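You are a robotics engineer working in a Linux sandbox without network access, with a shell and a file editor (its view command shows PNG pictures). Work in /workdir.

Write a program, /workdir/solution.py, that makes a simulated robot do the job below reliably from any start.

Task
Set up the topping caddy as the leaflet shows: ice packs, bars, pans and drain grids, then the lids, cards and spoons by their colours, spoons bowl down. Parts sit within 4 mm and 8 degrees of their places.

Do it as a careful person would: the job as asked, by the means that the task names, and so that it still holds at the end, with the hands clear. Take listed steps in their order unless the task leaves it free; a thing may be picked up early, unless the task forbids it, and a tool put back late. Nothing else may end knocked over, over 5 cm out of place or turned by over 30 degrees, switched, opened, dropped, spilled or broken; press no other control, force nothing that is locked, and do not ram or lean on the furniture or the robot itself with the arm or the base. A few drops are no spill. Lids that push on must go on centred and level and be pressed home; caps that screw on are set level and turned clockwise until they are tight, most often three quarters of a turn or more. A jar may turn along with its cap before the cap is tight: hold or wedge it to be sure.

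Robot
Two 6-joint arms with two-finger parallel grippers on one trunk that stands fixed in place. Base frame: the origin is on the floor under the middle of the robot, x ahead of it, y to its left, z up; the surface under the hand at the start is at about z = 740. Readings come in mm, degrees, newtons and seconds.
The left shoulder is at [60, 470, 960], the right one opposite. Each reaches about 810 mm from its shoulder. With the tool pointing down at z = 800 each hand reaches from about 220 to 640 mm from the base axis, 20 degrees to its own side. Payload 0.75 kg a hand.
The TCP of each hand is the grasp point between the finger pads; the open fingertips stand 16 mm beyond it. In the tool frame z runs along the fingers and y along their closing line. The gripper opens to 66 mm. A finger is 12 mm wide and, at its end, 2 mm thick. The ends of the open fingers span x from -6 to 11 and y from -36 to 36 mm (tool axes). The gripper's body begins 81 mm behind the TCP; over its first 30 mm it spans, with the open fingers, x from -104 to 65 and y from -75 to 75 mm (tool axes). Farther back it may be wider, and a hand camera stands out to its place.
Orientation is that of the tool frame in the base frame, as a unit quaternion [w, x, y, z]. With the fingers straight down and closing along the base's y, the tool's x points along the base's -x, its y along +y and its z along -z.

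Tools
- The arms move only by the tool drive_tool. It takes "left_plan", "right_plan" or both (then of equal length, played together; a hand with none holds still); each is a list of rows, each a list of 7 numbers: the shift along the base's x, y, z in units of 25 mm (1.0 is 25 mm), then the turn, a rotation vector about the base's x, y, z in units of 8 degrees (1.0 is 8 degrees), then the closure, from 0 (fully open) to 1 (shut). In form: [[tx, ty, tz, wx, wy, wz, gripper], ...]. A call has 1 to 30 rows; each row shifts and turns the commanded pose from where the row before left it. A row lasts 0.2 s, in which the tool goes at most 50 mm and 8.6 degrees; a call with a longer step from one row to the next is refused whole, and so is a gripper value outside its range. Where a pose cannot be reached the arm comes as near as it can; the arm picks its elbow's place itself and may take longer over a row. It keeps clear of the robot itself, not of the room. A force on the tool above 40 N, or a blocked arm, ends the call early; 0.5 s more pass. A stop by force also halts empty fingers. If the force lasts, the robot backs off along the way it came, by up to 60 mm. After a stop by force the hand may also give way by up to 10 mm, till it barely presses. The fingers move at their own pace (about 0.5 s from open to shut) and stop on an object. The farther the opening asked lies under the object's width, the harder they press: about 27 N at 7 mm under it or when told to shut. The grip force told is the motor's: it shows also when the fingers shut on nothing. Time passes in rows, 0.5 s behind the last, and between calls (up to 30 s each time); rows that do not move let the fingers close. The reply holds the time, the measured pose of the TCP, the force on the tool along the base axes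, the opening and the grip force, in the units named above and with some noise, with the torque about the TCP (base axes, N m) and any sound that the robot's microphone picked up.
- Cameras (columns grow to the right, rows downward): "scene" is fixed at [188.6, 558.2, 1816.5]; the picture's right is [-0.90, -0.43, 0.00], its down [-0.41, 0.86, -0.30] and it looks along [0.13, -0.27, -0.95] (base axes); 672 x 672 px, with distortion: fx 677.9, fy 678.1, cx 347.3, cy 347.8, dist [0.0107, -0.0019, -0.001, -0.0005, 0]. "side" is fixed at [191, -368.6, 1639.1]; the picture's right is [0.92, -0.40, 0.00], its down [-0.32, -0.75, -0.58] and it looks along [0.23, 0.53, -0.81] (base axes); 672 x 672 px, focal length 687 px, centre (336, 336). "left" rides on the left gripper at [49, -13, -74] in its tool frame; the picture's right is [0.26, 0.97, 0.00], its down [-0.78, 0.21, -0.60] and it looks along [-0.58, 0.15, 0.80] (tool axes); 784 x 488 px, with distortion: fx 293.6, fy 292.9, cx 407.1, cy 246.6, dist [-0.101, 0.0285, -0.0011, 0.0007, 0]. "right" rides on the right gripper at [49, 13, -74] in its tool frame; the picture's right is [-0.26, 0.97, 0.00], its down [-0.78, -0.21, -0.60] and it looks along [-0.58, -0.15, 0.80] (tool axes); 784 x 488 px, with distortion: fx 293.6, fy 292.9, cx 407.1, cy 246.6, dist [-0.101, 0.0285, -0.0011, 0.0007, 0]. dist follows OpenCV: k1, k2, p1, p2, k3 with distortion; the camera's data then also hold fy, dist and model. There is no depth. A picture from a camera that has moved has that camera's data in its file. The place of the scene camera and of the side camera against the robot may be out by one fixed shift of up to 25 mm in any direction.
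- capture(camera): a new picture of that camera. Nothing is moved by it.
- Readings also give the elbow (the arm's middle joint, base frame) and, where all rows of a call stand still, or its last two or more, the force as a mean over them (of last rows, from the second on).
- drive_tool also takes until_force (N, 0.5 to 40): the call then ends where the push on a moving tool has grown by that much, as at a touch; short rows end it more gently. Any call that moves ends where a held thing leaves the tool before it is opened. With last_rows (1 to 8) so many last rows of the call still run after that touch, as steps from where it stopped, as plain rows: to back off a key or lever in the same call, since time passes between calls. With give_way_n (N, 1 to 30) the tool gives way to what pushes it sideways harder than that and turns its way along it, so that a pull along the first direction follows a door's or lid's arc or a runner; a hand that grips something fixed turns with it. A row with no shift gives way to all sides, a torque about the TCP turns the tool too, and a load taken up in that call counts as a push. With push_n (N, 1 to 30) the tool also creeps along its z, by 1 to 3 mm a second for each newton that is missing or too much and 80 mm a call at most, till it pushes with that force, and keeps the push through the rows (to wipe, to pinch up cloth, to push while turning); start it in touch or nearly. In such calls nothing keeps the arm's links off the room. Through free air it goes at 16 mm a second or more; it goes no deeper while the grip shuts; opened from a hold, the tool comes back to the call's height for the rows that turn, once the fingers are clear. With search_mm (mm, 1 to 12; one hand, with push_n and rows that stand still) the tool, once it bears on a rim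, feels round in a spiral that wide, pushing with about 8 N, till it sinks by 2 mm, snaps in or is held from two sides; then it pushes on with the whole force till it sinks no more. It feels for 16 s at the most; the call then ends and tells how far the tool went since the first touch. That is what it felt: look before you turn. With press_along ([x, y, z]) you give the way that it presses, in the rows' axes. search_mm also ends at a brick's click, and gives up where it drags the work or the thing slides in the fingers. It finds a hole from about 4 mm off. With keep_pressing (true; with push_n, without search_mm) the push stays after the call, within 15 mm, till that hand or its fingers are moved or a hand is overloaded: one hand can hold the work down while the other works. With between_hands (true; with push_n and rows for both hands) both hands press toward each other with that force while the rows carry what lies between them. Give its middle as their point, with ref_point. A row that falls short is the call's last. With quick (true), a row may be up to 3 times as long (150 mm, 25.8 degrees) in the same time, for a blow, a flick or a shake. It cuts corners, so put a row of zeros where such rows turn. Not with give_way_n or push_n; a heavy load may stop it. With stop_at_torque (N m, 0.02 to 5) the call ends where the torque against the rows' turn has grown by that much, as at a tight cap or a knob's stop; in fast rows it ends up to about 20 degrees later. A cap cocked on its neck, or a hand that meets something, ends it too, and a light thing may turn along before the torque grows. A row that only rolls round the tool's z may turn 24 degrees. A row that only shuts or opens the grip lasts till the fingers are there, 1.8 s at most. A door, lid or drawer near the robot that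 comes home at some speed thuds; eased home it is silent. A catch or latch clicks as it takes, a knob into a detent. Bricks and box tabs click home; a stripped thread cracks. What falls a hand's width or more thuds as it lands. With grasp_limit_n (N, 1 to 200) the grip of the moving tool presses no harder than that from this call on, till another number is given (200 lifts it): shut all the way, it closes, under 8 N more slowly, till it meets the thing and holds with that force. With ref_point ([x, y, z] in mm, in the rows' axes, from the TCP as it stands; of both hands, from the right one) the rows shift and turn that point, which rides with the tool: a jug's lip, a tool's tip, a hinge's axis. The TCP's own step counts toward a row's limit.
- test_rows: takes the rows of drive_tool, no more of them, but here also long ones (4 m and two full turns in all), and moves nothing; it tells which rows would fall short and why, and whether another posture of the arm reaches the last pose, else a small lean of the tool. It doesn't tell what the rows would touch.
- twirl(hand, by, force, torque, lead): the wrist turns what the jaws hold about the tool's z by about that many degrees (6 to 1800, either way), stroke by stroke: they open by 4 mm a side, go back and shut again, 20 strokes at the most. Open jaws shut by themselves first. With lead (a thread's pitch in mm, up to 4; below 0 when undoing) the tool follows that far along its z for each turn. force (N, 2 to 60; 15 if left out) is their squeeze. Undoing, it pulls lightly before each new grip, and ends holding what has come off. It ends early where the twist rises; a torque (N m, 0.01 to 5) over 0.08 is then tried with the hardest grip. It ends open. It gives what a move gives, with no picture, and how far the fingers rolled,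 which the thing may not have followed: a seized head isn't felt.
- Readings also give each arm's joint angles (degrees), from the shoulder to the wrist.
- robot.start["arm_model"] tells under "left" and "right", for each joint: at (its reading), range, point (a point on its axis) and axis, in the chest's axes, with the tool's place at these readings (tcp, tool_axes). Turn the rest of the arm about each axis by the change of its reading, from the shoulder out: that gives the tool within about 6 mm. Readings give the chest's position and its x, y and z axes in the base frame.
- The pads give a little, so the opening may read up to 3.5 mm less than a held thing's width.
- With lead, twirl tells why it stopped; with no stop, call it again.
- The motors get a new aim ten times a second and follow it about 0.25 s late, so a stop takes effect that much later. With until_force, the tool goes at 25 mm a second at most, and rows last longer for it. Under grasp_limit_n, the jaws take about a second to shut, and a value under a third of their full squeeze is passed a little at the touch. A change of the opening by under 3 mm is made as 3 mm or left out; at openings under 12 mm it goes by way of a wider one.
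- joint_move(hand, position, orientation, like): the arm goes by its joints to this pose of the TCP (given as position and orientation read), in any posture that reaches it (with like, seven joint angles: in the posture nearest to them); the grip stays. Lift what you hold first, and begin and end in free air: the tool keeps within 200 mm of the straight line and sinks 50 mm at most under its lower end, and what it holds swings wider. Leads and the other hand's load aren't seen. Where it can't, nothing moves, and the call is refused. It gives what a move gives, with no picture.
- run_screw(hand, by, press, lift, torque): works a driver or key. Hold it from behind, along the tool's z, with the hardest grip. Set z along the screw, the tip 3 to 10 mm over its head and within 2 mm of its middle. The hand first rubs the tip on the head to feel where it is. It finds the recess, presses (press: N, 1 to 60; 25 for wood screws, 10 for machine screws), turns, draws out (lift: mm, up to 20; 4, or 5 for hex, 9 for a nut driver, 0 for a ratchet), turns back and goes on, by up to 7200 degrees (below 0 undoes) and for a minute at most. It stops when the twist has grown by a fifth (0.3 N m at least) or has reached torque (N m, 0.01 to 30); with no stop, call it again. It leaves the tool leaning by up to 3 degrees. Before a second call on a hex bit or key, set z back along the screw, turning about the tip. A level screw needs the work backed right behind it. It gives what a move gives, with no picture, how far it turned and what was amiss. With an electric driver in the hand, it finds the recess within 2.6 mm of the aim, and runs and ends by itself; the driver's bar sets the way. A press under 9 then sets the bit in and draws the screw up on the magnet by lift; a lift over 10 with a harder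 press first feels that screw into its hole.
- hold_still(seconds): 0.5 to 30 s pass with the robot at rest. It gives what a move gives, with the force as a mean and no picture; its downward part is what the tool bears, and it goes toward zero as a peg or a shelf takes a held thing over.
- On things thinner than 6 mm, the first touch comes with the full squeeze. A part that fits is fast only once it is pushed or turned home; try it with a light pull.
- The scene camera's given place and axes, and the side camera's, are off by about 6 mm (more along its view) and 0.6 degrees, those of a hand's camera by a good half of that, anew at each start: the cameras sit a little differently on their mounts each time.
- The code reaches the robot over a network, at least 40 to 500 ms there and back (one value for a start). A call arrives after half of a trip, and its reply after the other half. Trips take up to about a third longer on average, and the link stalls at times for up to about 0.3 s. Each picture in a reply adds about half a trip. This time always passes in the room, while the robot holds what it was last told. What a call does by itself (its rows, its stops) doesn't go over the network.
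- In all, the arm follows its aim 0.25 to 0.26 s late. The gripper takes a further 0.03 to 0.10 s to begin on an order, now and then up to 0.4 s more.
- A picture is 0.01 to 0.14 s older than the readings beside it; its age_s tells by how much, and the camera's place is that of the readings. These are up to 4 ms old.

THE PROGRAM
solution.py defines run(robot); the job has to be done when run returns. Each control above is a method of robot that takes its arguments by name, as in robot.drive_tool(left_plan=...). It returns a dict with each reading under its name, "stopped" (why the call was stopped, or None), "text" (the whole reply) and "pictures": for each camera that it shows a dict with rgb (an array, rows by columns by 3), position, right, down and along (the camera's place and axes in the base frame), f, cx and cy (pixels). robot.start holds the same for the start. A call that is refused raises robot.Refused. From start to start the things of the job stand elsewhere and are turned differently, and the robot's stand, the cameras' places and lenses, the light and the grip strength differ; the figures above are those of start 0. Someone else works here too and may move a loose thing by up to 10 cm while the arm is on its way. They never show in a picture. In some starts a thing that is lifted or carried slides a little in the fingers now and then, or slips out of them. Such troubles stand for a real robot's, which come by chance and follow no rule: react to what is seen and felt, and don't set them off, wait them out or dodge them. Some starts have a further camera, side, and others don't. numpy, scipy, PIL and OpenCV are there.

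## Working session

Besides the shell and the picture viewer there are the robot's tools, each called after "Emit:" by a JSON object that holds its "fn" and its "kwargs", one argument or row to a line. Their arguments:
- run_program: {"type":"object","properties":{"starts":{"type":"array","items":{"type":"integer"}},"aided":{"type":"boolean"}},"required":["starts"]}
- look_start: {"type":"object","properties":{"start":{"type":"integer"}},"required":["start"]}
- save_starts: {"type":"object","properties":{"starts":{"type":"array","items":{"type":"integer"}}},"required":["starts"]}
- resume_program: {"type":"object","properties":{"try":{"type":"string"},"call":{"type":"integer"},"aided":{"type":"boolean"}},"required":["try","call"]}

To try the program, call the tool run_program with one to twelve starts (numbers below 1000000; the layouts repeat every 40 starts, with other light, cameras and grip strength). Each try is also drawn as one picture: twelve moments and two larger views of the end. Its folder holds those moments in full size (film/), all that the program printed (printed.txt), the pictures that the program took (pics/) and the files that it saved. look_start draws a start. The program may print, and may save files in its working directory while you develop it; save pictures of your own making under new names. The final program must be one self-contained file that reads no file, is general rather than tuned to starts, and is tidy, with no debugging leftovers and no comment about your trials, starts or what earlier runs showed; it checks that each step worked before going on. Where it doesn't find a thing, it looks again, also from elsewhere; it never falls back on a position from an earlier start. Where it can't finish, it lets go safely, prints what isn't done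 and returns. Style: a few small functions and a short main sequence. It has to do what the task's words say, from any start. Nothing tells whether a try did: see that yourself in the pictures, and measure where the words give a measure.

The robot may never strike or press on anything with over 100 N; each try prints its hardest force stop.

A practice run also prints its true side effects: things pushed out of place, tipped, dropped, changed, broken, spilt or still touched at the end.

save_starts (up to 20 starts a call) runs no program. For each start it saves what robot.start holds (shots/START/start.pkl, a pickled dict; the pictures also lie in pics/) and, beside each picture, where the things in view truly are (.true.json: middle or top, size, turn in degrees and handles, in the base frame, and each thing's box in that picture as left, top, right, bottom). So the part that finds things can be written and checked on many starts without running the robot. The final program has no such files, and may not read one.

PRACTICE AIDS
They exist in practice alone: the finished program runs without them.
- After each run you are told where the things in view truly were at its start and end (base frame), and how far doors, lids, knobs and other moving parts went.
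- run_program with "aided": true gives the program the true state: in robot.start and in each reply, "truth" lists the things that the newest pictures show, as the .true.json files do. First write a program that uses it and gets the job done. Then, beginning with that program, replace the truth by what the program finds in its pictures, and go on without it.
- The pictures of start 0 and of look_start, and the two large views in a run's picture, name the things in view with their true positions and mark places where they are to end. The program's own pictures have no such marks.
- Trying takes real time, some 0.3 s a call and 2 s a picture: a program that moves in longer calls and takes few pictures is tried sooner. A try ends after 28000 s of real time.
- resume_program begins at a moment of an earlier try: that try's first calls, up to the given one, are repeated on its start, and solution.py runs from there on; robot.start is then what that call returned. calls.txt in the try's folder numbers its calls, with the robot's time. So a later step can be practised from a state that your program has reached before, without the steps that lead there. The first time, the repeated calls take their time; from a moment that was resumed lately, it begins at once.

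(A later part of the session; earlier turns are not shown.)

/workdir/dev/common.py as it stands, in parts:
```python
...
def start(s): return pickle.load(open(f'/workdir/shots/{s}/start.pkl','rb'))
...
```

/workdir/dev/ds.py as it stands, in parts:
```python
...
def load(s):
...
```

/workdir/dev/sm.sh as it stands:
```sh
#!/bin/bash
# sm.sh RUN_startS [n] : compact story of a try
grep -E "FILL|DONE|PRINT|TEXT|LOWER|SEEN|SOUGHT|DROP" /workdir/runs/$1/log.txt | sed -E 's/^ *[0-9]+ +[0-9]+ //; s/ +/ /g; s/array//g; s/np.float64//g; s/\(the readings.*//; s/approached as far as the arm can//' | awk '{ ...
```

```bash
cd /workdir; for s in 84 87 89 95 99 100 111 115; do echo "== $s"; grep -E "PRINT|TEXT" runs/027_start$s/log.txt | sed -E 's/^ *[0-9]+ +[0-9]+ //; s/ +/ /g' | cut -c1-110 | awk '{k=$0; sub(/^c[0-9]+ /,"",k); if(k!=p) print; p=k}' | head -40; done
```

```text
== 84
c68 PRINT the blue ice pack did not come along
c89 PRINT the blue ice pack has slid in the fingers
c597 PRINT the yellow card does not sit right
c743 PRINT the fingers met something at the green spoon
c864 PRINT the caddy is set up
== 87
c135 PRINT the blue ice pack is not where it was
c238 PRINT the bar does not sit right
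c337 PRINT the pan does not sit right
c544 PRINT the drain grid does not sit right
c590 PRINT the green lid did not go in
c625 PRINT the red lid did not go in
c687 PRINT the green card did not go in
c852 PRINT the fingers met something at the red spoon
c854 TEXT left hand out of reach, approached as far as the arm can: row 26 (row 26: the arm would meet the oth
c854 PRINT the left arm did not get through: out of reach
c856 TEXT left hand out of reach, approached as far as the arm can: row 27 (row 27: the arm would meet the oth
c856 PRINT the left arm did not get through: out of reach
c858 TEXT left hand out of reach, approached as far as the arm can: row 28 (row 28: the arm would meet the oth
c858 PRINT the left arm did not get through: out of reach
c918 PRINT the green spoon does not sit right
c926 PRINT the green spoon is not where it was
c989 PRINT the green spoon is not to be found
c990 PRINT not in place: green spoon
== 89
c180 PRINT the bar did not go in
c271 PRINT the pan does not sit right
c464 PRINT the drain grid is not where it was
c626 PRINT the yellow card did not go in
c806 PRINT the green spoon does not sit right
c879 PRINT the red spoon does not sit right
c902 PRINT the yellow spoon does not sit right
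c927 PRINT the green spoon does not sit right
c965 PRINT the caddy is set up
== 95
c284 PRINT the pan is not where it was
c342 TEXT stopped in row 13 (left hand): the held thing left the tool; the commanded pose is now the measured 
c342 PRINT the pan slipped out of the left hand
c501 PRINT the yellow lid has slid in the fingers
c562 PRINT the red lid did not go in
c707 PRINT the yellow spoon does not sit right
c849 PRINT the green spoon does not sit right
c886 PRINT the yellow card does not sit right
c922 PRINT the yellow spoon does not sit right
c978 PRINT the caddy is set up
== 99
c346 PRINT the pan has slid in the fingers
c598 PRINT the yellow card did not go in
c631 PRINT the green card is not where it was
c727 PRINT the red card did not go in
c838 PRINT the green spoon does not sit right
c909 PRINT the red spoon does not sit right
c959 PRINT the green spoon does not sit right
c996 PRINT the red lid does not sit right
c1064 PRINT the yellow spoon does not sit right
c1075 PRINT the caddy is set up
== 100
c201 PRINT the bar did not go in
c299 PRINT the pan is not where it was
c389 PRINT the drain grid did not go in
c822 PRINT the yellow card does not get into its place
c823 PRINT not in place: yellow card, green card, red card, yellow spoon, green spoon, red spoon
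== 111
c63 PRINT the fingers did not get a good hold of the blue ice pack
c127 TEXT stopped in row 9 (right hand): the held thing left the tool; the commanded pose is now the measured 
c127 PRINT the blue ice pack slipped out of the right hand
c156 TEXT stopped in row 6 (right hand): the held thing left the tool; the commanded pose is now the measured 
c156 PRINT the blue ice pack slipped out of the right hand
c271 PRINT the bar did not go in
c285 PRINT the bar does not sit right
c411 PRINT the pan has slid in the fingers
c507 PRINT the drain grid does not sit right
c650 PRINT the yellow card did not go in
c700 PRINT the red card is not where it was
c1115 PRINT the red card does not get into its place
c1116 PRINT not in place: red card, yellow spoon, green spoon, red spoon
== 115
c326 PRINT the pan does not sit right
c554 PRINT the yellow card did not go in
c616 PRINT the red card is not where it was
c653 PRINT the red card did not go in
c728 PRINT the red card is not where it was
c765 PRINT the red card did not go in
c998 PRINT the red spoon does not sit right
c1030 PRINT the red lid does not sit right
c1067 PRINT the yellow spoon does not sit right
c1097 PRINT the red spoon does not sit right
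c1125 PRINT the green lid does not sit right
c1171 PRINT the green spoon does not sit right
c1196 PRINT the red spoon does not sit right
c1237 PRINT the yellow card does not sit right
c1273 PRINT the yellow spoon does not sit right
c1280 PRINT the caddy is set up
```

```bash
cd /workdir; grep -E "PLAN|FILL|PRINT|draw_caddy|nudge|set_down|LOWER| take| seat|hand_over|put_down" runs/027_start100/log.txt | sed -E 's/^ *[0-9]+ +[0-9]+ //; s/ +/ /g; s/array//g; s/np.float64//g' | awk '/FILL yellow card/{f=1} f' | cut -c1-200 | head -40
```

```text
c577 FILL yellow card -76.0
c577 -> ('PLAN', 'seat', None, inf, None, 'hold', None)
c577 draw_caddy_near 
c590 -> ('PLAN', 'seat', None, inf, None, 'hold', None)
c590 nudge 
c598 -> ('PLAN', 'seat', None, inf, None, 'hold', None)
c598 nudge 
c606 -> ('PLAN', 'seat', None, inf, None, 'hold', None)
c606 nudge 
c614 -> ('PLAN', 'seat', None, inf, None, 'hold', None)
c614 nudge 
c622 -> ('PLAN', 'seat', None, inf, None, 'hold', None)
c622 nudge 
c630 -> ('PLAN', 'seat', None, inf, None, 'hold', None)
c630 nudge 
c638 -> ('PLAN', 'seat', None, inf, None, 'hold', None)
c638 nudge 
c646 -> ('PLAN', 'seat', None, inf, None, 'hold', None)
c646 nudge 
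c654 -> ('PLAN', 'seat', None, inf, None, 'hold', None)
c654 nudge 
c662 -> ('PLAN', 'seat', None, inf, None, 'hold', None)
c662 nudge 
c670 -> ('PLAN', 'seat', None, inf, None, 'hold', None)
c670 nudge 
c678 -> ('PLAN', 'seat', None, inf, None, 'hold', None)
c678 nudge 
c686 -> ('PLAN', 'seat', None, inf, None, 'hold', None)
c686 nudge 
c694 -> ('PLAN', 'seat', None, inf, None, 'hold', None)
c694 nudge 
c702 -> ('PLAN', 'seat', None, inf, None, 'hold', None)
c702 nudge 
c710 -> ('PLAN', 'seat', None, inf, None, 'hold', None)
c710 nudge 
c718 -> ('PLAN', 'seat', None, inf, None, 'hold', None)
c718 nudge 
c726 -> ('PLAN', 'seat', None, inf, None, 'hold', None)
c726 nudge 
c734 -> ('PLAN', 'seat', None, inf, None, 'hold', None)
```

```bash
cd /workdir; grep -E "PLAN|FILL|PRINT|draw_caddy|nudge|set_down|LOWER| take| seat|hand_over|put_down|SOUGHT" runs/027_start111/log.txt | sed -E 's/^ *[0-9]+ +[0-9]+ //; s/ +/ /g; s/array//g; s/np.float64//g' | awk '/FILL red card/{f=1} f' | cut -c1-200 | head -40
```

```text
c691 FILL red card 76.0
c691 -> ('PLAN', 'seat', 'left', (3.9), ([ 471.9, 291.3, 751.8, -0. , 0.1, -174.6]), 'hold', ([ -3.5, -0. , 40.7, 179.8, 0. , 7.9]))
c691 take 
c700 PRINT the red card is not where it was
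c717 -> ('SOUGHT', 'red card', (([729., 552., 750.]), ([ 0. , 0.9, -0.3])), 'true', [([625.0, 297.0, 772.0], 5.0, 0)])
c717 -> ('PLAN', 'seat', None, inf, None, 'hold', None)
c717 nudge 
c729 PRINT the red card is not where it was
c746 -> ('SOUGHT', 'red card', (([727., 554., 750.]), ([ 0. , 0.9, -0.4])), 'true', [([625.0, 297.0, 772.0], 5.0, 0)])
c746 -> ('PLAN', 'seat', None, inf, None, 'hold', None)
c746 nudge 
c754 -> ('PLAN', 'seat', None, inf, None, 'hold', None)
c754 nudge 
c767 PRINT the red card is not where it was
c784 -> ('SOUGHT', 'red card', (([722., 561., 750.]), ([ 0. , 0.9, -0.4])), 'true', [([625.0, 297.0, 772.0], 5.0, 0)])
c784 -> ('PLAN', 'seat', None, inf, None, 'hold', None)
c784 nudge 
c796 PRINT the red card is not where it was
c813 -> ('SOUGHT', 'red card', (([721., 561., 750.]), ([ 0. , 0.9, -0.4])), 'true', [([625.0, 297.0, 772.0], 5.0, 0)])
c813 -> ('PLAN', 'seat', None, inf, None, 'hold', None)
c813 nudge 
c825 PRINT the red card is not where it was
c842 -> ('SOUGHT', 'red card', (([721., 561., 750.]), ([ 0. , 0.9, -0.4])), 'true', [([625.0, 297.0, 772.0], 5.0, 0)])
c842 -> ('PLAN', 'seat', None, inf, None, 'hold', None)
c842 nudge 
c854 PRINT the red card is not where it was
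c871 -> ('SOUGHT', 'red card', (([721., 562., 750.]), ([ 0. , 0.9, -0.4])), 'true', [([625.0, 297.0, 772.0], 5.0, 0)])
c871 -> ('PLAN', 'seat', None, inf, None, 'hold', None)
c871 nudge 
c883 PRINT the red card is not where it was
c900 -> ('SOUGHT', 'red card', (([721., 563., 750.]), ([ 0. , 0.9, -0.4])), 'true', [([625.0, 297.0, 772.0], 5.0, 0)])
c900 -> ('PLAN', 'seat', None, inf, None, 'hold', None)
c900 nudge 
c912 PRINT the red card is not where it was
c929 -> ('SOUGHT', 'red card', (([721., 563., 750.]), ([ 0. , 0.9, -0.4])), 'true', [([625.0, 297.0, 772.0], 5.0, 0)])
c929 -> ('PLAN', 'seat', None, inf, None, 'hold', None)
c929 nudge 
c941 PRINT the red card is not where it was
c958 -> ('SOUGHT', 'red card', (([722., 570., 750.]), ([-0. , 0.9, -0.4])), 'true', [([625.0, 297.0, 772.0], 5.0, 0)])
c958 -> ('PLAN', 'seat', None, inf, None, 'hold', None)
```

```bash
cd /workdir/dev; cat pc.py | head -30; grep -n -A28 "c717 .*nudge" ../runs/027_start111/log.txt | cut -c1-200; python pc.py 027_start111 714 716 726 728
```

```text
"""pc.py RUN call... : pictures taken at some calls"""
import sys,glob,cv2,numpy as np
d=glob.glob(f'/workdir/runs/{sys.argv[1]}')[0]; calls=[int(l.split()[0]) for l in open(d+'/calls.txt') if 'capture' in l]
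fs=dict(zip(calls,sorted([f for f in glob.glob(d+'/pics/*.png') if '/000_' not in f],key=lambda f:int(f.split('/')[-1].split('_')[0]))))
ims=[]
for a in sys.argv[2:]:
    k=min(fs,key=lambda k:abs(k-int(a))); im=cv2.resize(cv2.imread(fs[k]),(784,488)); cv2.putText(im,str(k),(4,22),0,.8,(0,255,255),2); ims.append(im)
n=min(len(ims),2) if len(ims)<5 else 3; ims+=[ims[0]*0]*(-len(ims)%n); im=np.vstack([np.hstack(ims[i:i+n]) for i in range(0,len(ims),n)])
f={1:1,2:.8,3:.6}[n]; cv2.imwrite('/workdir/v/a.png',cv2.resize(im,None,fx=f,fy=f,interpolation=cv2.INTER_AREA))
1314: 930 1592 c717  nudge 
1315- 932 1597 c718    L follow [721.8 553.6 795.1] d 68 miss [-1.7  2.8 -4.6] [-0.1  0.8  0.2] q [  6  58  52   2  40 -56] gap 0.0 F [ 2 -1  1]
1316- 933 1600 c719    L settle [721.1 550.1 776.8] d 15 miss [ 0.9 -0.2  2.1] [ 0.1 -0.4  0.1] q [  5  59  53   2  36 -57] gap 0.0 F [0 0 1]
1317- 934 1601 c720    L go_on 4 miss [-0.9 -2.1 -1.5] [ 0.1 -0.1  0. ] q [  5.1  59.5  53.1   2.2  36.2 -56.9] F [-5 -1  2]
1318- 934 1602 c721    L go_on 3 miss [-0.3 -0.1 -1.4] [ 0.1  0.1 -0. ] q [  5.5  60.2  52.1   2.   36.6 -56.4] F [-8 -1  0]
1319- 935 1604 c722    L go_on 9 miss [3.3 0.2 4.8] [ 0.1 -0.6 -0. ] q [  5.5  61.   51.3   1.9  35.9 -56.3] F [2 0 2]
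1320- 937 1606 c723    L go_on 25 miss [ 3.6 -6.4  8.7] [-0.3 -1.  -0.2] q [  7.4  57.9  56.9  -0.8  33.1 -52.6] F [9 0 0]
1321- 938 1608 c724    L follow [712.7 569.  820.7] d 50 miss [-0.5  0.5  1.3] [0.2 0.1 0.2] q [  7  53  57   0  39 -53] gap 66.1 F [ 3  1 -4]
1322- 939 1608 c725    fit#851 red card pic [725] sup 0.13 n 91 [ 0.  -1.4 -0.5  0.3 -0.1  0.2]
1323- 939 1608 c725    fit#852 red card pic [725] sup 0.34 n 94 [ 1.2  5.2  8.5  4.1 -1.1  0. ]
1324- 939 1608 c725    fit#853 red card pic [725] sup 0.33 n 99 [-0.9 10.8  3.1  4.4 -0.   0.8]
1325- 941 1614 c726    L follow [674.  506.7 790.9] d 80 miss [ 0.  -1.4 -0.9] [-0.   0.3  0.2] q [ -14   59   66   76   57 -123] gap 66.1 F [-5  1  2]
1326- 941 1614 c727    fit#854 red card pic [725, 727] sup 0.22 n 153 [ 1.   1.9  0.4  0.7  0.6 -1. ]
1327- 941 1614 c727    fit#855 red card pic [725, 727] sup 0.43 n 157 [ 1.7  3.2 10.3  3.7 -0.2  0.8]
1328- 941 1614 c727    fit#856 red card pic [725, 727] sup 0.09 n 164 [-0.  16.9  0.5  0.2 -0.4  0.5]
1329- 943 1617 c728    L follow [679.9 522.5 813.2] d 29 miss [ 2.1 -0.3  1.4] [-0.2 -0.2 -0. ] q [ -8  53  63  50  50 -99] gap 66.1 F [-1  0  1]
1330- 944 1617 c729    fit#857 red card pic [725, 727, 729] sup 0.18 n 224 [ 0.6  2.  -1.4  0.4 -0.4 -0.4]
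1331- 944 1617 c729    fit#858 red card pic [725, 727, 729] sup 0.38 n 227 [1.6 3.8 9.9 3.8 0.7 1.7]
1332- 944 1617 c729    fit#859 red card pic [725, 727, 729] sup 0.18 n 228 [ 0.4  2.6 -2.2  1.9 -0.3 -0.3]
1333- 944 1617 c729  PRINT the red card is not where it was
1334- 944 1617 c729  seek 
1335- 946 1621 c730    L follow [682.4 522.2 940. ] d 125 miss [-0.4 -0.  -2.5] [-0.1  0.3  0.1] q [ -8  44  55  43  62 -85] gap 66.1 F [ 0  0 -3]
1336- 946 1621 c730    seek_about 
1337- 948 1626 c731      L follow [631.  511.5 875.4] d 81 miss [-1.3 -0.7  0.8] [-0.1  0.   0.1] q [-3 44 59 19 69  9] gap 66.1 F [-1  0  0]
1338- 951 1630 c733      L follow [658.5 497.4 863.1] d 34 miss [-1.4 -1.5 -3.4] [-0.1  0.6 -0.5] q [ -5  45  63  23  56 -36] gap 66.1 F [3 0 1]
1339- 952 1633 c735      L follow [693.7 510.5 865.7] d 40 miss [1.2 0.9 1.3] [-0.3 -0.3  0.1] q [-3 54 44 21 64  9] gap 66.1 F [-8  1  0]
1340- 954 1637 c737      L follow [688.2 611.1 868.3] d 99 miss [-0.4  2.7  0.8] [ 0.1 -0.1  0.1] q [ 16  56  39 -17  66  -4] gap 66.1 F [2 0 1]
1341- 956 1641 c739      L follow [643.8 622.7 864.1] d 46 miss [-1.3 -1.8 -0.3] [-0.2 -0.2  0.4] q [ 19  45  62 -19  56  41] gap 66.1 F [ 9  2 -2]
1342- 958 1645 c741      L follow [624.2 615.  877.6] d 24 miss [ 0.6 -1.  -1. ] [ 0.4 -0.4 -0.1] q [ 18  46  54 -15  70  -4] gap 66.1 F [-3 -1  1]
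```

View /workdir/v/a.png

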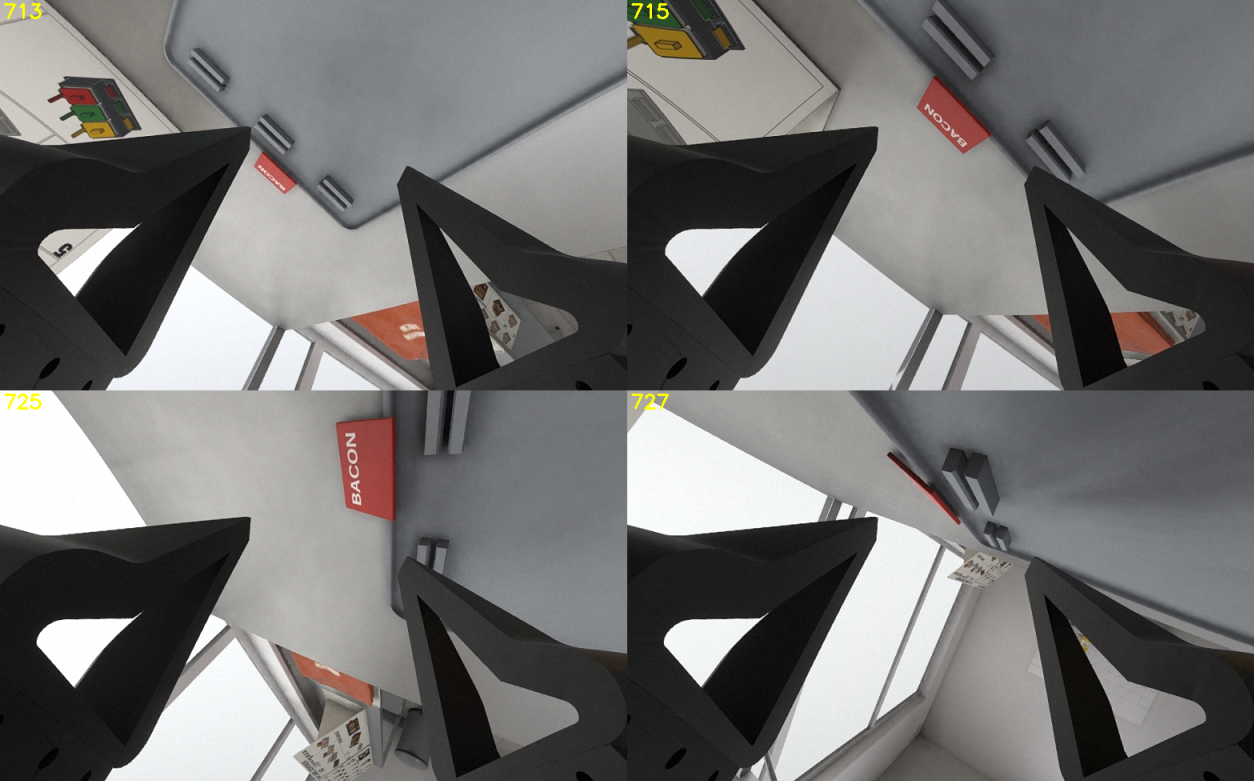

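```bash
cd /workdir; ls shots | head -50 | tr '\n' ' '; ls shots/3 shots/3/pics; cat > /tmp/lf.py <<'E'
import pickle,cv2,numpy as np,json
ims=[]
for s in range(0,40,2):
    st=pickle.load(open(f'/workdir/shots/{s}/start.pkl','rb')); p=st['pictures']['scene']
    # top view on the plane z=740
    X,Y=np.meshgrid(np.arange(1000,150,-3.5),np.arange(850,-550,-3.5),indexing='ij')
    P=np.stack([X,Y,0*X+740],-1)-np.array(p['position']); z=P@np.array(p['along'])
    u=p['f']*(P@np.array(p['right']))/z+p['cx']; v=p['f']*(P@np.array(p['down']))/z+p['cy']
    im=cv2.remap(p['rgb'][...,::-1].copy(),u.astype('f'),v.astype('f'),1); cv2.putText(im,str(s),(2,16),0,.6,(0,255,255),2); ims.append(im)
cv2.imwrite('/workdir/v/a.png',np.vstack([np.hstack(ims[i:i+4]) for i in range(0,20,4)]))
E
python /tmp/lf.py
```

```text
0 1 10 11 12 13 14 15 16 17 18 19 2 20 21 22 23 24 25 26 27 28 29 3 30 31 32 33 34 35 36 37 38 39 4 5 6 7 8 9 shots/3:
pics
start.pkl

shots/3/pics:
000_left.json
000_left.png
000_left.true.json
000_right.json
000_right.png
000_right.true.json
000_scene.json
000_scene.png
000_scene.true.json
000_side.json
000_side.png
000_side.true.json
```

View /workdir/v/a.png

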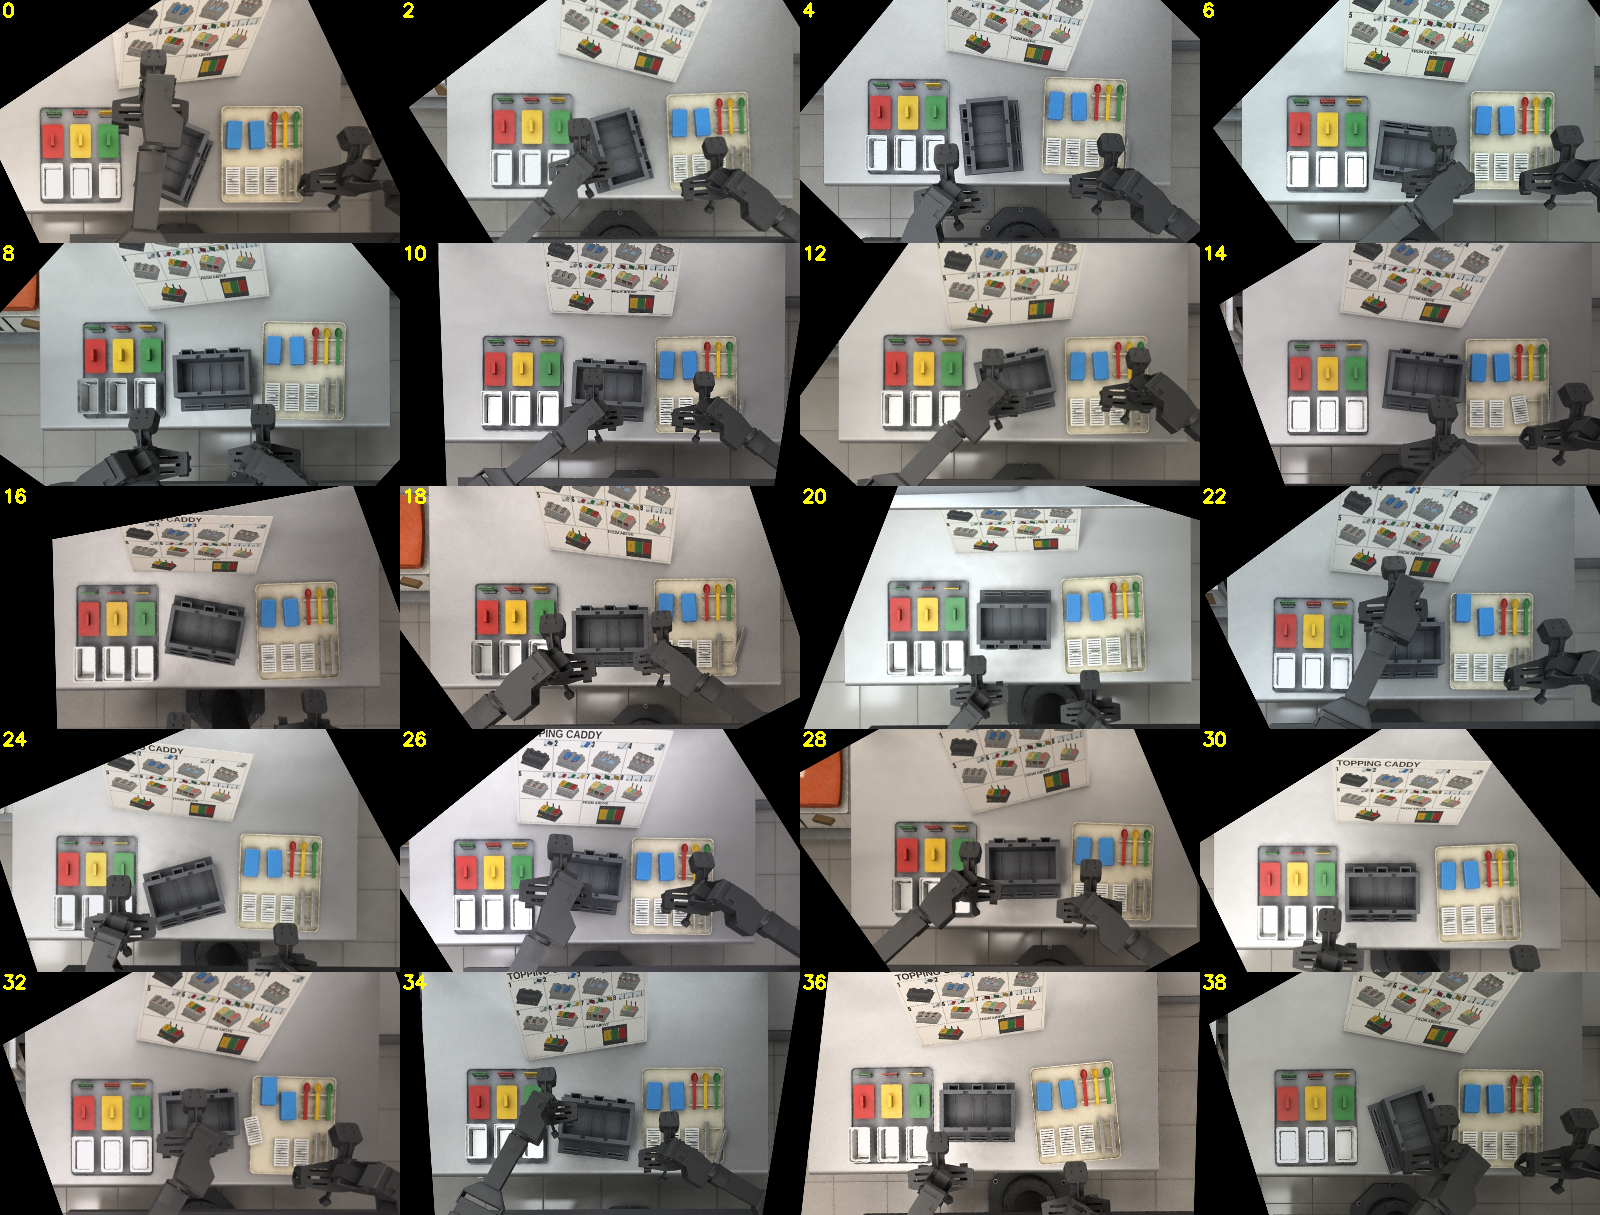

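```bash
cd /workdir; for s in 87 89 95 99 100 115; do echo "== $s"; grep -E "SOUGHT|not where" runs/027_start$s/log.txt | sed -E 's/^ *[0-9]+ +[0-9]+ //; s/ +/ /g; s/array//g; s/np.float64//g' | cut -c1-170; done; dev/sm.sh 027_start115 300 | awk '/FILL yellow card/{f=1} f' | cut -c1-150
```

```text
== 87
c135 PRINT the blue ice pack is not where it was
c152 -> ('SOUGHT', 'blue ice pack', (([360., 34., 751.]), ([0., 0., 1.])), 'true', [([362.0, 36.0, 750.0], -15.0, 0)])
c926 PRINT the green spoon is not where it was
c940 -> ('SOUGHT', 'green spoon', None, 'true', [([608.0, 109.0, 814.0], -90.0, 0)])
c952 -> ('SOUGHT', 'green spoon', None, 'true', [([610.0, 118.0, 813.0], -91.0, 12)])
c964 -> ('SOUGHT', 'green spoon', None, 'true', [([610.0, 118.0, 813.0], -91.0, 12)])
c976 -> ('SOUGHT', 'green spoon', None, 'true', [([609.0, 185.0, 814.0], -91.0, 0)])
c989 -> ('SOUGHT', 'green spoon', None, 'true', [([610.0, 118.0, 813.0], -91.0, 12)])
== 89
c464 PRINT the drain grid is not where it was
c482 -> ('SOUGHT', 'drain grid', (([ 454., -178., 758.]), ([0., 0., 1.])), 'true', [([403.0, 88.0, 792.0], 15.0, 0)])
== 95
c284 PRINT the pan is not where it was
c301 -> ('SOUGHT', 'pan', (([408., 431., 769.]), ([-0., -0., 1.])), 'true', [([406.0, 430.0, 769.0], -90.0, 0)])
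c359 -> ('SOUGHT', 'pan', (([457., 428., 782.]), ([ 1. , -0.1, 0.2])), 'true', [([455.0, 427.0, 781.0], -147.0, 80)])
== 99
c631 PRINT the green card is not where it was
c648 -> ('SOUGHT', 'green card', (([658., 561., 747.]), ([0., 1., 0.])), 'true', [([661.0, 558.0, 745.0], -83.0, 90)])
== 100
c299 PRINT the pan is not where it was
c316 -> ('SOUGHT', 'pan', (([415., 361., 769.]), ([-0., 0., 1.])), 'true', [([415.0, 361.0, 769.0], -89.0, 0)])
== 115
c616 PRINT the red card is not where it was
c633 -> ('SOUGHT', 'red card', (([666., 507., 746.]), ([0., 1., 0.])), 'true', [([395.0, 285.0, 772.0], 100.0, 0)])
c728 PRINT the red card is not where it was
c745 -> ('SOUGHT', 'red card', (([438., 141., 781.]), ([0. , 0.7, 0.8])), 'true', [([409.0, 211.0, 772.0], -80.0, 0)])
c531 FILL yellow card -76.0
c553 -> ('LOWER', 'yellow card', np.False_, (11.6), 'true', (([2.3, 0.8, 6. ]), 'yaw', 0.0, 'tilt', 16))
c554 PRINT the yellow card did not go in
c563 -> ('LOWER', 'yellow card', np.True_, (-0.4), 'true', (([-0.8, -0. , 2. ]), 'yaw', 0.0, 'tilt', 1))
c569 SEEN yellow card [-0.3 0. 1.1 -0.5 -0.1 -0.3] true (([-0.7, 1. , 0. ]), 'yaw', 0.0, 'tilt', 0)
c569 DONE yellow card [-0.3 0. 1.1 -0.5 -0.1 -0.3] true (([-0.7, 1. , 0. ]), 'yaw', 0.0, 'tilt', 0)
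c569 FILL green card 0.0
c602 -> ('LOWER', 'green card', np.True_, (0.6), 'true', (([ 0.5, -0.3, 2. ]), 'yaw', 0.0, 'tilt', 1))
c608 SEEN green card [0. 0.2 1.2 0.1 0.5 0.6] true (([ 0.5, -0.3, 0. ]), 'yaw', 0.0, 'tilt', 0)
c608 DONE green card [0. 0.2 1.2 0.1 0.5 0.6] true (([ 0.5, -0.3, 0. ]), 'yaw', 0.0, 'tilt', 0)
c608 FILL red card 76.0
c616 PRINT the red card is not where it was
c633 -> ('SOUGHT', 'red card', (([666., 507., 746.]), ([0., 1., 0.])), 'true', [([395.0, 285.0, 772.0], 100.0, 0)])
c652 -> ('LOWER', 'red card', False, (13.4), 'true', (([-75.5, -0.3, 0. ]), 'yaw', 0.0, 'tilt', 0))
c653 PRINT the red card did not go in
c660 -> ('LOWER', 'red card', False, (13.3), 'true', (([-75.5, -0.3, 0. ]), 'yaw', 0.0, 'tilt', 0))
c661 PRINT the red card did not go in
c668 -> ('LOWER', 'red card', False, (13.5), 'true', (([-75.5, -0.3, 0. ]), 'yaw', 0.0, 'tilt', 0))
c669 PRINT the red card did not go in
c676 -> ('LOWER', 'red card', False, (13.2), 'true', (([-75.5, -0.3, 0. ]), 'yaw', 0.0, 'tilt', 0))
c677 PRINT the red card did not go in
c684 -> ('LOWER', 'red card', False, (13.3), 'true', (([-75.5, -0.3, 0. ]), 'yaw', 0.0, 'tilt', 0))
c685 PRINT the red card did not go in
c692 -> ('LOWER', 'red card', False, (13.1), 'true', (([-75.5, -0.3, 0. ]), 'yaw', 0.0, 'tilt', 0))
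c693 PRINT the red card did not go in
c700 -> ('LOWER', 'red card', False, (12.9), 'true', (([-75.5, -0.3, 0. ]), 'yaw', 0.0, 'tilt', 0))
c701 PRINT the red card did not go in
c708 -> ('LOWER', 'red card', False, (12.9), 'true', (([-75.5, -0.3, 0. ]), 'yaw', 0.0, 'tilt', 0))
c709 PRINT the red card did not go in
c717 -> ('LOWER', 'red card', np.True_, (-0.1), 'true', (([-75.5, -0.3, 0. ]), 'yaw', 0.0, 'tilt', 0))
c728 PRINT the red card is not where it was
c745 -> ('SOUGHT', 'red card', (([438., 141., 781.]), ([0. , 0.7, 0.8])), 'true', [([409.0, 211.0, 772.0], -80.0, 0)])
c764 -> ('LOWER', 'red card', False, (13.3), 'true', (([-75.5, -0.3, 0. ]), 'yaw', 0.0, 'tilt', 0))
c765 PRINT the red card did not go in
c772 -> ('LOWER', 'red card', False, (13.2), 'true', (([-75.5, -0.3, 0. ]), 'yaw', 0.0, 'tilt', 0))
c773 PRINT the red card did not go in
c780 -> ('LOWER', 'red card', False, (13.2), 'true', (([-75.5, -0.3, 0. ]), 'yaw', 0.0, 'tilt', 0))
c781 PRINT the red card did not go in
c789 -> ('LOWER', 'red card', False, (4.7), 'true', (([-75.5, -0.3, 0. ]), 'yaw', 0.0, 'tilt', 0))
c790 PRINT the red card did not go in
c797 -> ('LOWER', 'red card', False, (13.4), 'true', (([-75.5, -0.3, 0. ]), 'yaw', 0.0, 'tilt', 0))
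c798 PRINT the red card did not go in
c805 -> ('LOWER', 'red card', False, (13.3), 'true', (([-75.5, -0.3, 0. ]), 'yaw', 0.0, 'tilt', 0))
c806 PRINT the red card did not go in
c813 -> ('LOWER', 'red card', False, (13.1), 'true', (([-75.5, -0.3, 0. ]), 'yaw', 0.0, 'tilt', 0))
c814 PRINT the red card did not go in
c821 -> ('LOWER', 'red card', False, (13.3), 'true', (([-75.5, -0.3, 0. ]), 'yaw', 0.0, 'tilt', 0))
c822 PRINT the red card did not go in
c830 -> ('LOWER', 'red card', np.True_, (0.2), 'true', (([-75.5, -0.3, 0. ]), 'yaw', 0.0, 'tilt', 0))
c853 -> ('LOWER', 'red card', np.True_, (-0.3), 'true', (([-75.5, -0.3, 0. ]), 'yaw', 0.0, 'tilt', 0))
c859 SEEN red card [-1. -0.1 1.2 0.2 -0.4 -0.1] true (([-75.5, -0.3, 0. ]), 'yaw', 0.0, 'tilt', 0)
c859 DONE red card [-1. -0.1 1.2 0.2 -0.4 -0.1] true (([-75.5, -0.3, 0. ]), 'yaw', 0.0, 'tilt', 0)
c859 FILL yellow spoon -76.0
c900 -> ('LOWER', 'yellow spoon', np.True_, (1.8), 'true', (([ 0.2, 0.3, -0.5]), 'yaw', 0.0, 'tilt', 0))
c906 SEEN yellow spoon [ 0. 1.4 -0.3 -0.1 0.5 -1.8] true (([ 0.2, 0.3, -0.5]), 'yaw', 0.0, 'tilt', 1)
c906 DONE yellow spoon [ 0. 1.4 -0.3 -0.1 0.5 -1.8] true (([ 0.2, 0.3, -0.5]), 'yaw', 0.0, 'tilt', 1)
c906 FILL green spoon 0.0
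c947 -> ('LOWER', 'green spoon', np.True_, (-4.4), 'true', (([ 0.9, -2. , 0.5]), 'yaw', 0.0, 'tilt', 3))
c953 SEEN green spoon [ 1.3 0.4 3.4 1.9 -10.2 -2.5] true (([ 1.9, -2.2, 0.5]), 'yaw', -1.0, 'tilt', 3)
c953 DONE green spoon [ 1.3 0.4 3.4 1.9 -10.2 -2.5] true (([ 1.9, -2.2, 0.5]), 'yaw', -1.0, 'tilt', 3)
c953 FILL red spoon 76.0
c992 -> ('LOWER', 'red spoon', np.True_, (5.5), 'true', (([-73.9, -1.2, 0.5]), 'yaw', -1.0, 'tilt', 2))
c998 SEEN red spoon [-6.6 -0.4 -0.6 -2. -4.4 13.4] true (([-73.9, -1.2, 0.5]), 'yaw', -1.0, 'tilt', 2)
c998 PRINT the red spoon does not sit right
c1015 -> ('LOWER', 'red spoon', np.True_, (0.6), 'true', (([-73.8, -0.2, 0.5]), 'yaw', -1.0, 'tilt', 2))
c1021 SEEN red spoon [ 1.6 0.4 -2.5 -2.3 -5. -2.1] true (([-73.8, -0.2, 0.5]), 'yaw', -1.0, 'tilt', 2)
c1021 DONE red spoon [ 1.6 0.4 -2.5 -2.3 -5. -2.1] true (([-73.8, -0.2, 0.5]), 'yaw', -1.0, 'tilt', 2)
c1021 FILL yellow lid -76.0
c1024 SEEN yellow lid [-0.7 1.1 0.4 -0.1 -0.1 0.5] true (([-1.9, 0.6, 0.5]), 'yaw', 1.0, 'tilt', 0)
c1024 DONE yellow lid [-0.7 1.1 0.4 -0.1 -0.1 0.5] true (([-1.9, 0.6, 0.5]), 'yaw', 1.0, 'tilt', 0)
c1024 FILL green lid 0.0
c1027 SEEN green lid [ 0.7 1.6 0.8 -0.5 0.6 0.9] true (([0.6, 2. , 0.5]), 'yaw', 1.0, 'tilt', 0)
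c1027 DONE green lid [ 0.7 1.6 0.8 -0.5 0.6 0.9] true (([0.6, 2. , 0.5]), 'yaw', 1.0, 'tilt', 0)
c1027 FILL red lid 76.0
c1030 SEEN red lid [ 0.5 3.5 1.2 -1.3 1.4 0.5] true (([-75.4, 2. , 0.5]), 'yaw', 1.0, 'tilt', 0)
c1030 PRINT the red lid does not sit right
c1049 -> ('LOWER', 'red lid', np.True_, (1.3), 'true', (([-75.4, 2. , 0.5]), 'yaw', 1.0, 'tilt', 0))
c1055 SEEN red lid [-0.1 0.1 0.6 -0.1 1.3 0.1] true (([-75.4, 2. , 0.5]), 'yaw', 1.0, 'tilt', 0)
c1055 DONE red lid [-0.1 0.1 0.6 -0.1 1.3 0.1] true (([-75.4, 2. , 0.5]), 'yaw', 1.0, 'tilt', 0)
c1055 FILL yellow card -76.0
c1058 SEEN yellow card [ 0.1 0.3 1. -0.5 -0.3 -0.1] true (([ 1.2, -1.3, 0. ]), 'yaw', 0.0, 'tilt', 0)
c1058 DONE yellow card [ 0.1 0.3 1. -0.5 -0.3 -0.1] true (([ 1.2, -1.3, 0. ]), 'yaw', 0.0, 'tilt', 0)
c1058 FILL green card 0.0
c1061 SEEN green card [0.1 0.7 1.2 0.2 0.6 0.6] true (([ 0.5, -0.3, 0. ]), 'yaw', 0.0, 'tilt', 0)
c1061 DONE green card [0.1 0.7 1.2 0.2 0.6 0.6] true (([ 0.5, -0.3, 0. ]), 'yaw', 0.0, 'tilt', 0)
c1061 FILL red card 76.0
c1064 SEEN red card [-1.1 -0. 1.2 0.2 0.1 0.1] true (([-75.5, -0.3, 0. ]), 'yaw', 0.0, 'tilt', 0)
c1064 DONE red card [-1.1 -0. 1.2 0.2 0.1 0.1] true (([-75.5, -0.3, 0. ]), 'yaw', 0.0, 'tilt', 0)
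c1064 FILL yellow spoon -76.0
c1067 SEEN yellow spoon [-1. -1.3 1.9 -5.5 -2.3 -3.6] true (([ 0.3, 1.3, -0.5]), 'yaw', 0.0, 'tilt', 2)
c1067 PRINT the yellow spoon does not sit right
c1083 -> ('LOWER', 'yellow spoon', np.True_, (0.5), 'true', (([ 0.2, 0.3, -0.5]), 'yaw', 1.0, 'tilt', 1))
c1089 SEEN yellow spoon [-0.2 0.4 -0. -1.1 1.6 -0.4] true (([ 0.2, 0.3, -0.5]), 'yaw', 1.0, 'tilt', 1)
c1089 DONE yellow spoon [-0.2 0.4 -0. -1.1 1.6 -0.4] true (([ 0.2, 0.3, -0.5]), 'yaw', 1.0, 'tilt', 1)
c1089 FILL green spoon 0.0
c1094 SEEN green spoon [ 2.4 -0.6 0.1 -1. -3.4 -3.5] true (([ 2.4, 0.7, -0.5]), 'yaw', 0.0, 'tilt', 2)
c1094 DONE green spoon [ 2.4 -0.6 0.1 -1. -3.4 -3.5] true (([ 2.4, 0.7, -0.5]), 'yaw', 0.0, 'tilt', 2)
c1094 FILL red spoon 76.0
c1097 SEEN red spoon [ 7.9 -0.9 -3.3 -9. -12.5 -9.8] true (([-73.6, 0.7, -0.5]), 'yaw', 0.0, 'tilt', 2)
c1097 PRINT the red spoon does not sit right
c1113 -> ('LOWER', 'red spoon', np.True_, (0.9), 'true', (([-73.6, 0.7, -0.5]), 'yaw', 0.0, 'tilt', 3))
c1119 SEEN red spoon [-0.3 0.8 0.8 -0. -0.8 -1. ] true (([-73.6, 0.7, -0.5]), 'yaw', 0.0, 'tilt', 3)
c1119 DONE red spoon [-0.3 0.8 0.8 -0. -0.8 -1. ] true (([-73.6, 0.7, -0.5]), 'yaw', 0.0, 'tilt', 3)
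c1119 FILL yellow lid -76.0
c1122 SEEN yellow lid [-0.7 1.1 0.3 0. -0.2 0.6] true (([-1.9, 0.6, 0.5]), 'yaw', 1.0, 'tilt', 0)
c1122 DONE yellow lid [-0.7 1.1 0.3 0. -0.2 0.6] true (([-1.9, 0.6, 0.5]), 'yaw', 1.0, 'tilt', 0)
c1122 FILL green lid 0.0
c1125 SEEN green lid [ 3.1 2.5 0.1 -0.8 -0.4 0.2] true (([0.6, 2. , 0.5]), 'yaw', 1.0, 'tilt', 0)
c1125 PRINT the green lid does not sit right
c1147 -> ('LOWER', 'green lid', np.True_, (0.8), 'true', (([0.2, 0.1, 1.5]), 'yaw', 1.0, 'tilt', 0))
c1153 SEEN green lid [-0.2 0.3 2.7 0.2 -1.4 0.1] true (([0.2, 0.1, 0.5]), 'yaw', 1.0, 'tilt', 0)
c1153 DONE green lid [-0.2 0.3 2.7 0.2 -1.4 0.1] true (([0.2, 0.1, 0.5]), 'yaw', 1.0, 'tilt', 0)
c1153 FILL red lid 76.0
c1156 SEEN red lid [ 0.4 0.1 -0. -0.2 0.6 0. ] true (([-75.8, 0.1, 0.5]), 'yaw', 1.0, 'tilt', 0)
c1156 DONE red lid [ 0.4 0.1 -0. -0.2 0.6 0. ] true (([-75.8, 0.1, 0.5]), 'yaw', 1.0, 'tilt', 0)
c1156 FILL yellow card -76.0
c1159 SEEN yellow card [ 0.2 0.1 0.9 -0.5 -0. -0.1] true (([ 1.2, -1.3, 0. ]), 'yaw', 0.0, 'tilt', 0)
c1159 DONE yellow card [ 0.2 0.1 0.9 -0.5 -0. -0.1] true (([ 1.2, -1.3, 0. ]), 'yaw', 0.0, 'tilt', 0)
c1159 FILL green card 0.0
c1162 SEEN green card [ 0.4 0.8 0.3 -0.3 0.2 0.1] true (([ 0.5, -0.3, 0. ]), 'yaw', 0.0, 'tilt', 0)
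c1162 DONE green card [ 0.4 0.8 0.3 -0.3 0.2 0.1] true (([ 0.5, -0.3, 0. ]), 'yaw', 0.0, 'tilt', 0)
c1162 FILL red card 76.0
c1165 SEEN red card [-0.9 -0.4 1.4 -1. -0.4 -0.8] true (([-75.5, -0.3, 0. ]), 'yaw', 0.0, 'tilt', 0)
c1165 DONE red card [-0.9 -0.4 1.4 -1. -0.4 -0.8] true (([-75.5, -0.3, 0. ]), 'yaw', 0.0, 'tilt', 0)
c1165 FILL yellow spoon -76.0
c1168 SEEN yellow spoon [-1. -1.4 -1. -2.7 2. -1.8] true (([ 0.3, 1.3, -0.5]), 'yaw', 1.0, 'tilt', 2)
c1168 DONE yellow spoon [-1. -1.4 -1. -2.7 2. -1.8] true (([ 0.3, 1.3, -0.5]), 'yaw', 1.0, 'tilt', 2)
c1168 FILL green spoon 0.0
c1171 SEEN green spoon [ 3.5 0.8 -1.2 -2.5 -3.4 -3.1] true (([ 3.6, 1.5, -0.5]), 'yaw', 0.0, 'tilt', 3)
c1171 PRINT the green spoon does not sit right
c1187 -> ('LOWER', 'green spoon', np.True_, (-0.6), 'true', (([ 0.5, 1.1, -0.5]), 'yaw', 2.0, 'tilt', 1))
c1193 SEEN green spoon [ 0.5 0.8 -0.4 0.6 -0.1 -1.2] true (([ 0.5, 1.1, -0.5]), 'yaw', 2.0, 'tilt', 1)
c1193 DONE green spoon [ 0.5 0.8 -0.4 0.6 -0.1 -1.2] true (([ 0.5, 1.1, -0.5]), 'yaw', 2.0, 'tilt', 1)
c1193 FILL red spoon 76.0
c1196 SEEN red spoon [ 8. -0. -3. -4.6 3.2 -12.1] true (([-75.5, 1.1, -0.5]), 'yaw', 2.0, 'tilt', 1)
c1196 PRINT the red spoon does not sit right
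c1217 -> ('LOWER', 'red spoon', np.True_, (0.0), 'true', (([-75.5, 1.1, -0.5]), 'yaw', 1.0, 'tilt', 1))
c1225 SEEN red spoon [ 2.6 -0.3 -1. -1. -0.6 -0.5] true (([-75.5, 1.1, -0.5]), 'yaw', 1.0, 'tilt', 1)
c1225 DONE red spoon [ 2.6 -0.3 -1. -1. -0.6 -0.5] true (([-75.5, 1.1, -0.5]), 'yaw', 1.0, 'tilt', 1)
c1225 FILL yellow lid -76.0
c1228 SEEN yellow lid [-1.4 1.1 1.4 -0.3 0.2 0.2] true (([-1.9, 0.6, 0.5]), 'yaw', 1.0, 'tilt', 0)
c1228 DONE yellow lid [-1.4 1.1 1.4 -0.3 0.2 0.2] true (([-1.9, 0.6, 0.5]), 'yaw', 1.0, 'tilt', 0)
c1228 FILL green lid 0.0
c1231 SEEN green lid [-0.5 0.4 1.2 -0.7 -0.5 -0. ] true (([0.2, 0.1, 0.5]), 'yaw', 1.0, 'tilt', 0)
c1231 DONE green lid [-0.5 0.4 1.2 -0.7 -0.5 -0. ] true (([0.2, 0.1, 0.5]), 'yaw', 1.0, 'tilt', 0)
c1231 FILL red lid 76.0
c1234 SEEN red lid [-0.3 0.4 0.3 -0.7 0.7 0.4] true (([-75.8, 0.1, 0.5]), 'yaw', 1.0, 'tilt', 0)
c1234 DONE red lid [-0.3 0.4 0.3 -0.7 0.7 0.4] true (([-75.8, 0.1, 0.5]), 'yaw', 1.0, 'tilt', 0)
c1234 FILL yellow card -76.0
c1237 SEEN yellow card [-0.1 1.7 2.3 8.2 3. 3.1] true (([ 1.2, -1.3, 0. ]), 'yaw', 0.0, 'tilt', 0)
c1237 PRINT the yellow card does not sit right
c1258 -> ('LOWER', 'yellow card', np.True_, (0.4), 'true', (([ 1.3, -0.3, 0. ]), 'yaw', 0.0, 'tilt', 1))
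c1264 SEEN yellow card [-0.5 -0.2 1.4 -1. -0.1 -0.2] true (([ 0.2, -1.1, 0. ]), 'yaw', 1.0, 'tilt', 0)
c1264 DONE yellow card [-0.5 -0.2 1.4 -1. -0.1 -0.2] true (([ 0.2, -1.1, 0. ]), 'yaw', 1.0, 'tilt', 0)
c1264 FILL green card 0.0
c1267 SEEN green card [ 0.6 0.6 0.2 -0.7 -0.4 -0.3] true (([ 0.5, -0.3, 0. ]), 'yaw', 0.0, 'tilt', 0)
c1267 DONE green card [ 0.6 0.6 0.2 -0.7 -0.4 -0.3] true (([ 0.5, -0.3, 0. ]), 'yaw', 0.0, 'tilt', 0)
c1267 FILL red card 76.0
c1270 SEEN red card [-1. -0.2 1.1 -0.6 -0. -0.3] true (([-75.5, -0.3, 0. ]), 'yaw', 0.0, 'tilt', 0)
c1270 DONE red card [-1. -0.2 1.1 -0.6 -0. -0.3] true (([-75.5, -0.3, 0. ]), 'yaw', 0.0, 'tilt', 0)
c1270 FILL yellow spoon -76.0
c1273 SEEN yellow spoon [ 0.3 -1.9 -0.5 -4.8 1.1 -2. ] true (([ 0.5, 2.3, -0.5]), 'yaw', 1.0, 'tilt', 3)
c1273 PRINT the yellow spoon does not sit right
c1273 DONE yellow spoon [ 0.3 -1.9 -0.5 -4.8 1.1 -2. ] true (([ 0.5, 2.3, -0.5]), 'yaw', 1.0, 'tilt', 3)
c1273 FILL green spoon 0.0
c1276 SEEN green spoon [ 1. 0.6 -1.3 -0.7 -1. -1.6] true (([ 0.5, 1.1, -0.5]), 'yaw', 1.0, 'tilt', 2)
c1276 DONE green spoon [ 1. 0.6 -1.3 -0.7 -1. -1.6] true (([ 0.5, 1.1, -0.5]), 'yaw', 1.0, 'tilt', 2)
c1276 FILL red spoon 76.0
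c1279 SEEN red spoon [ 2.4 0.1 -1.1 -1.5 -0.9 -1.1] true (([-75.5, 1.1, -0.5]), 'yaw', 1.0, 'tilt', 2)
c1279 DONE red spoon [ 2.4 0.1 -1.1 -1.5 -0.9 -1.1] true (([-75.5, 1.1, -0.5]), 'yaw', 1.0, 'tilt', 2)
c1280 PRINT the caddy is set up
```

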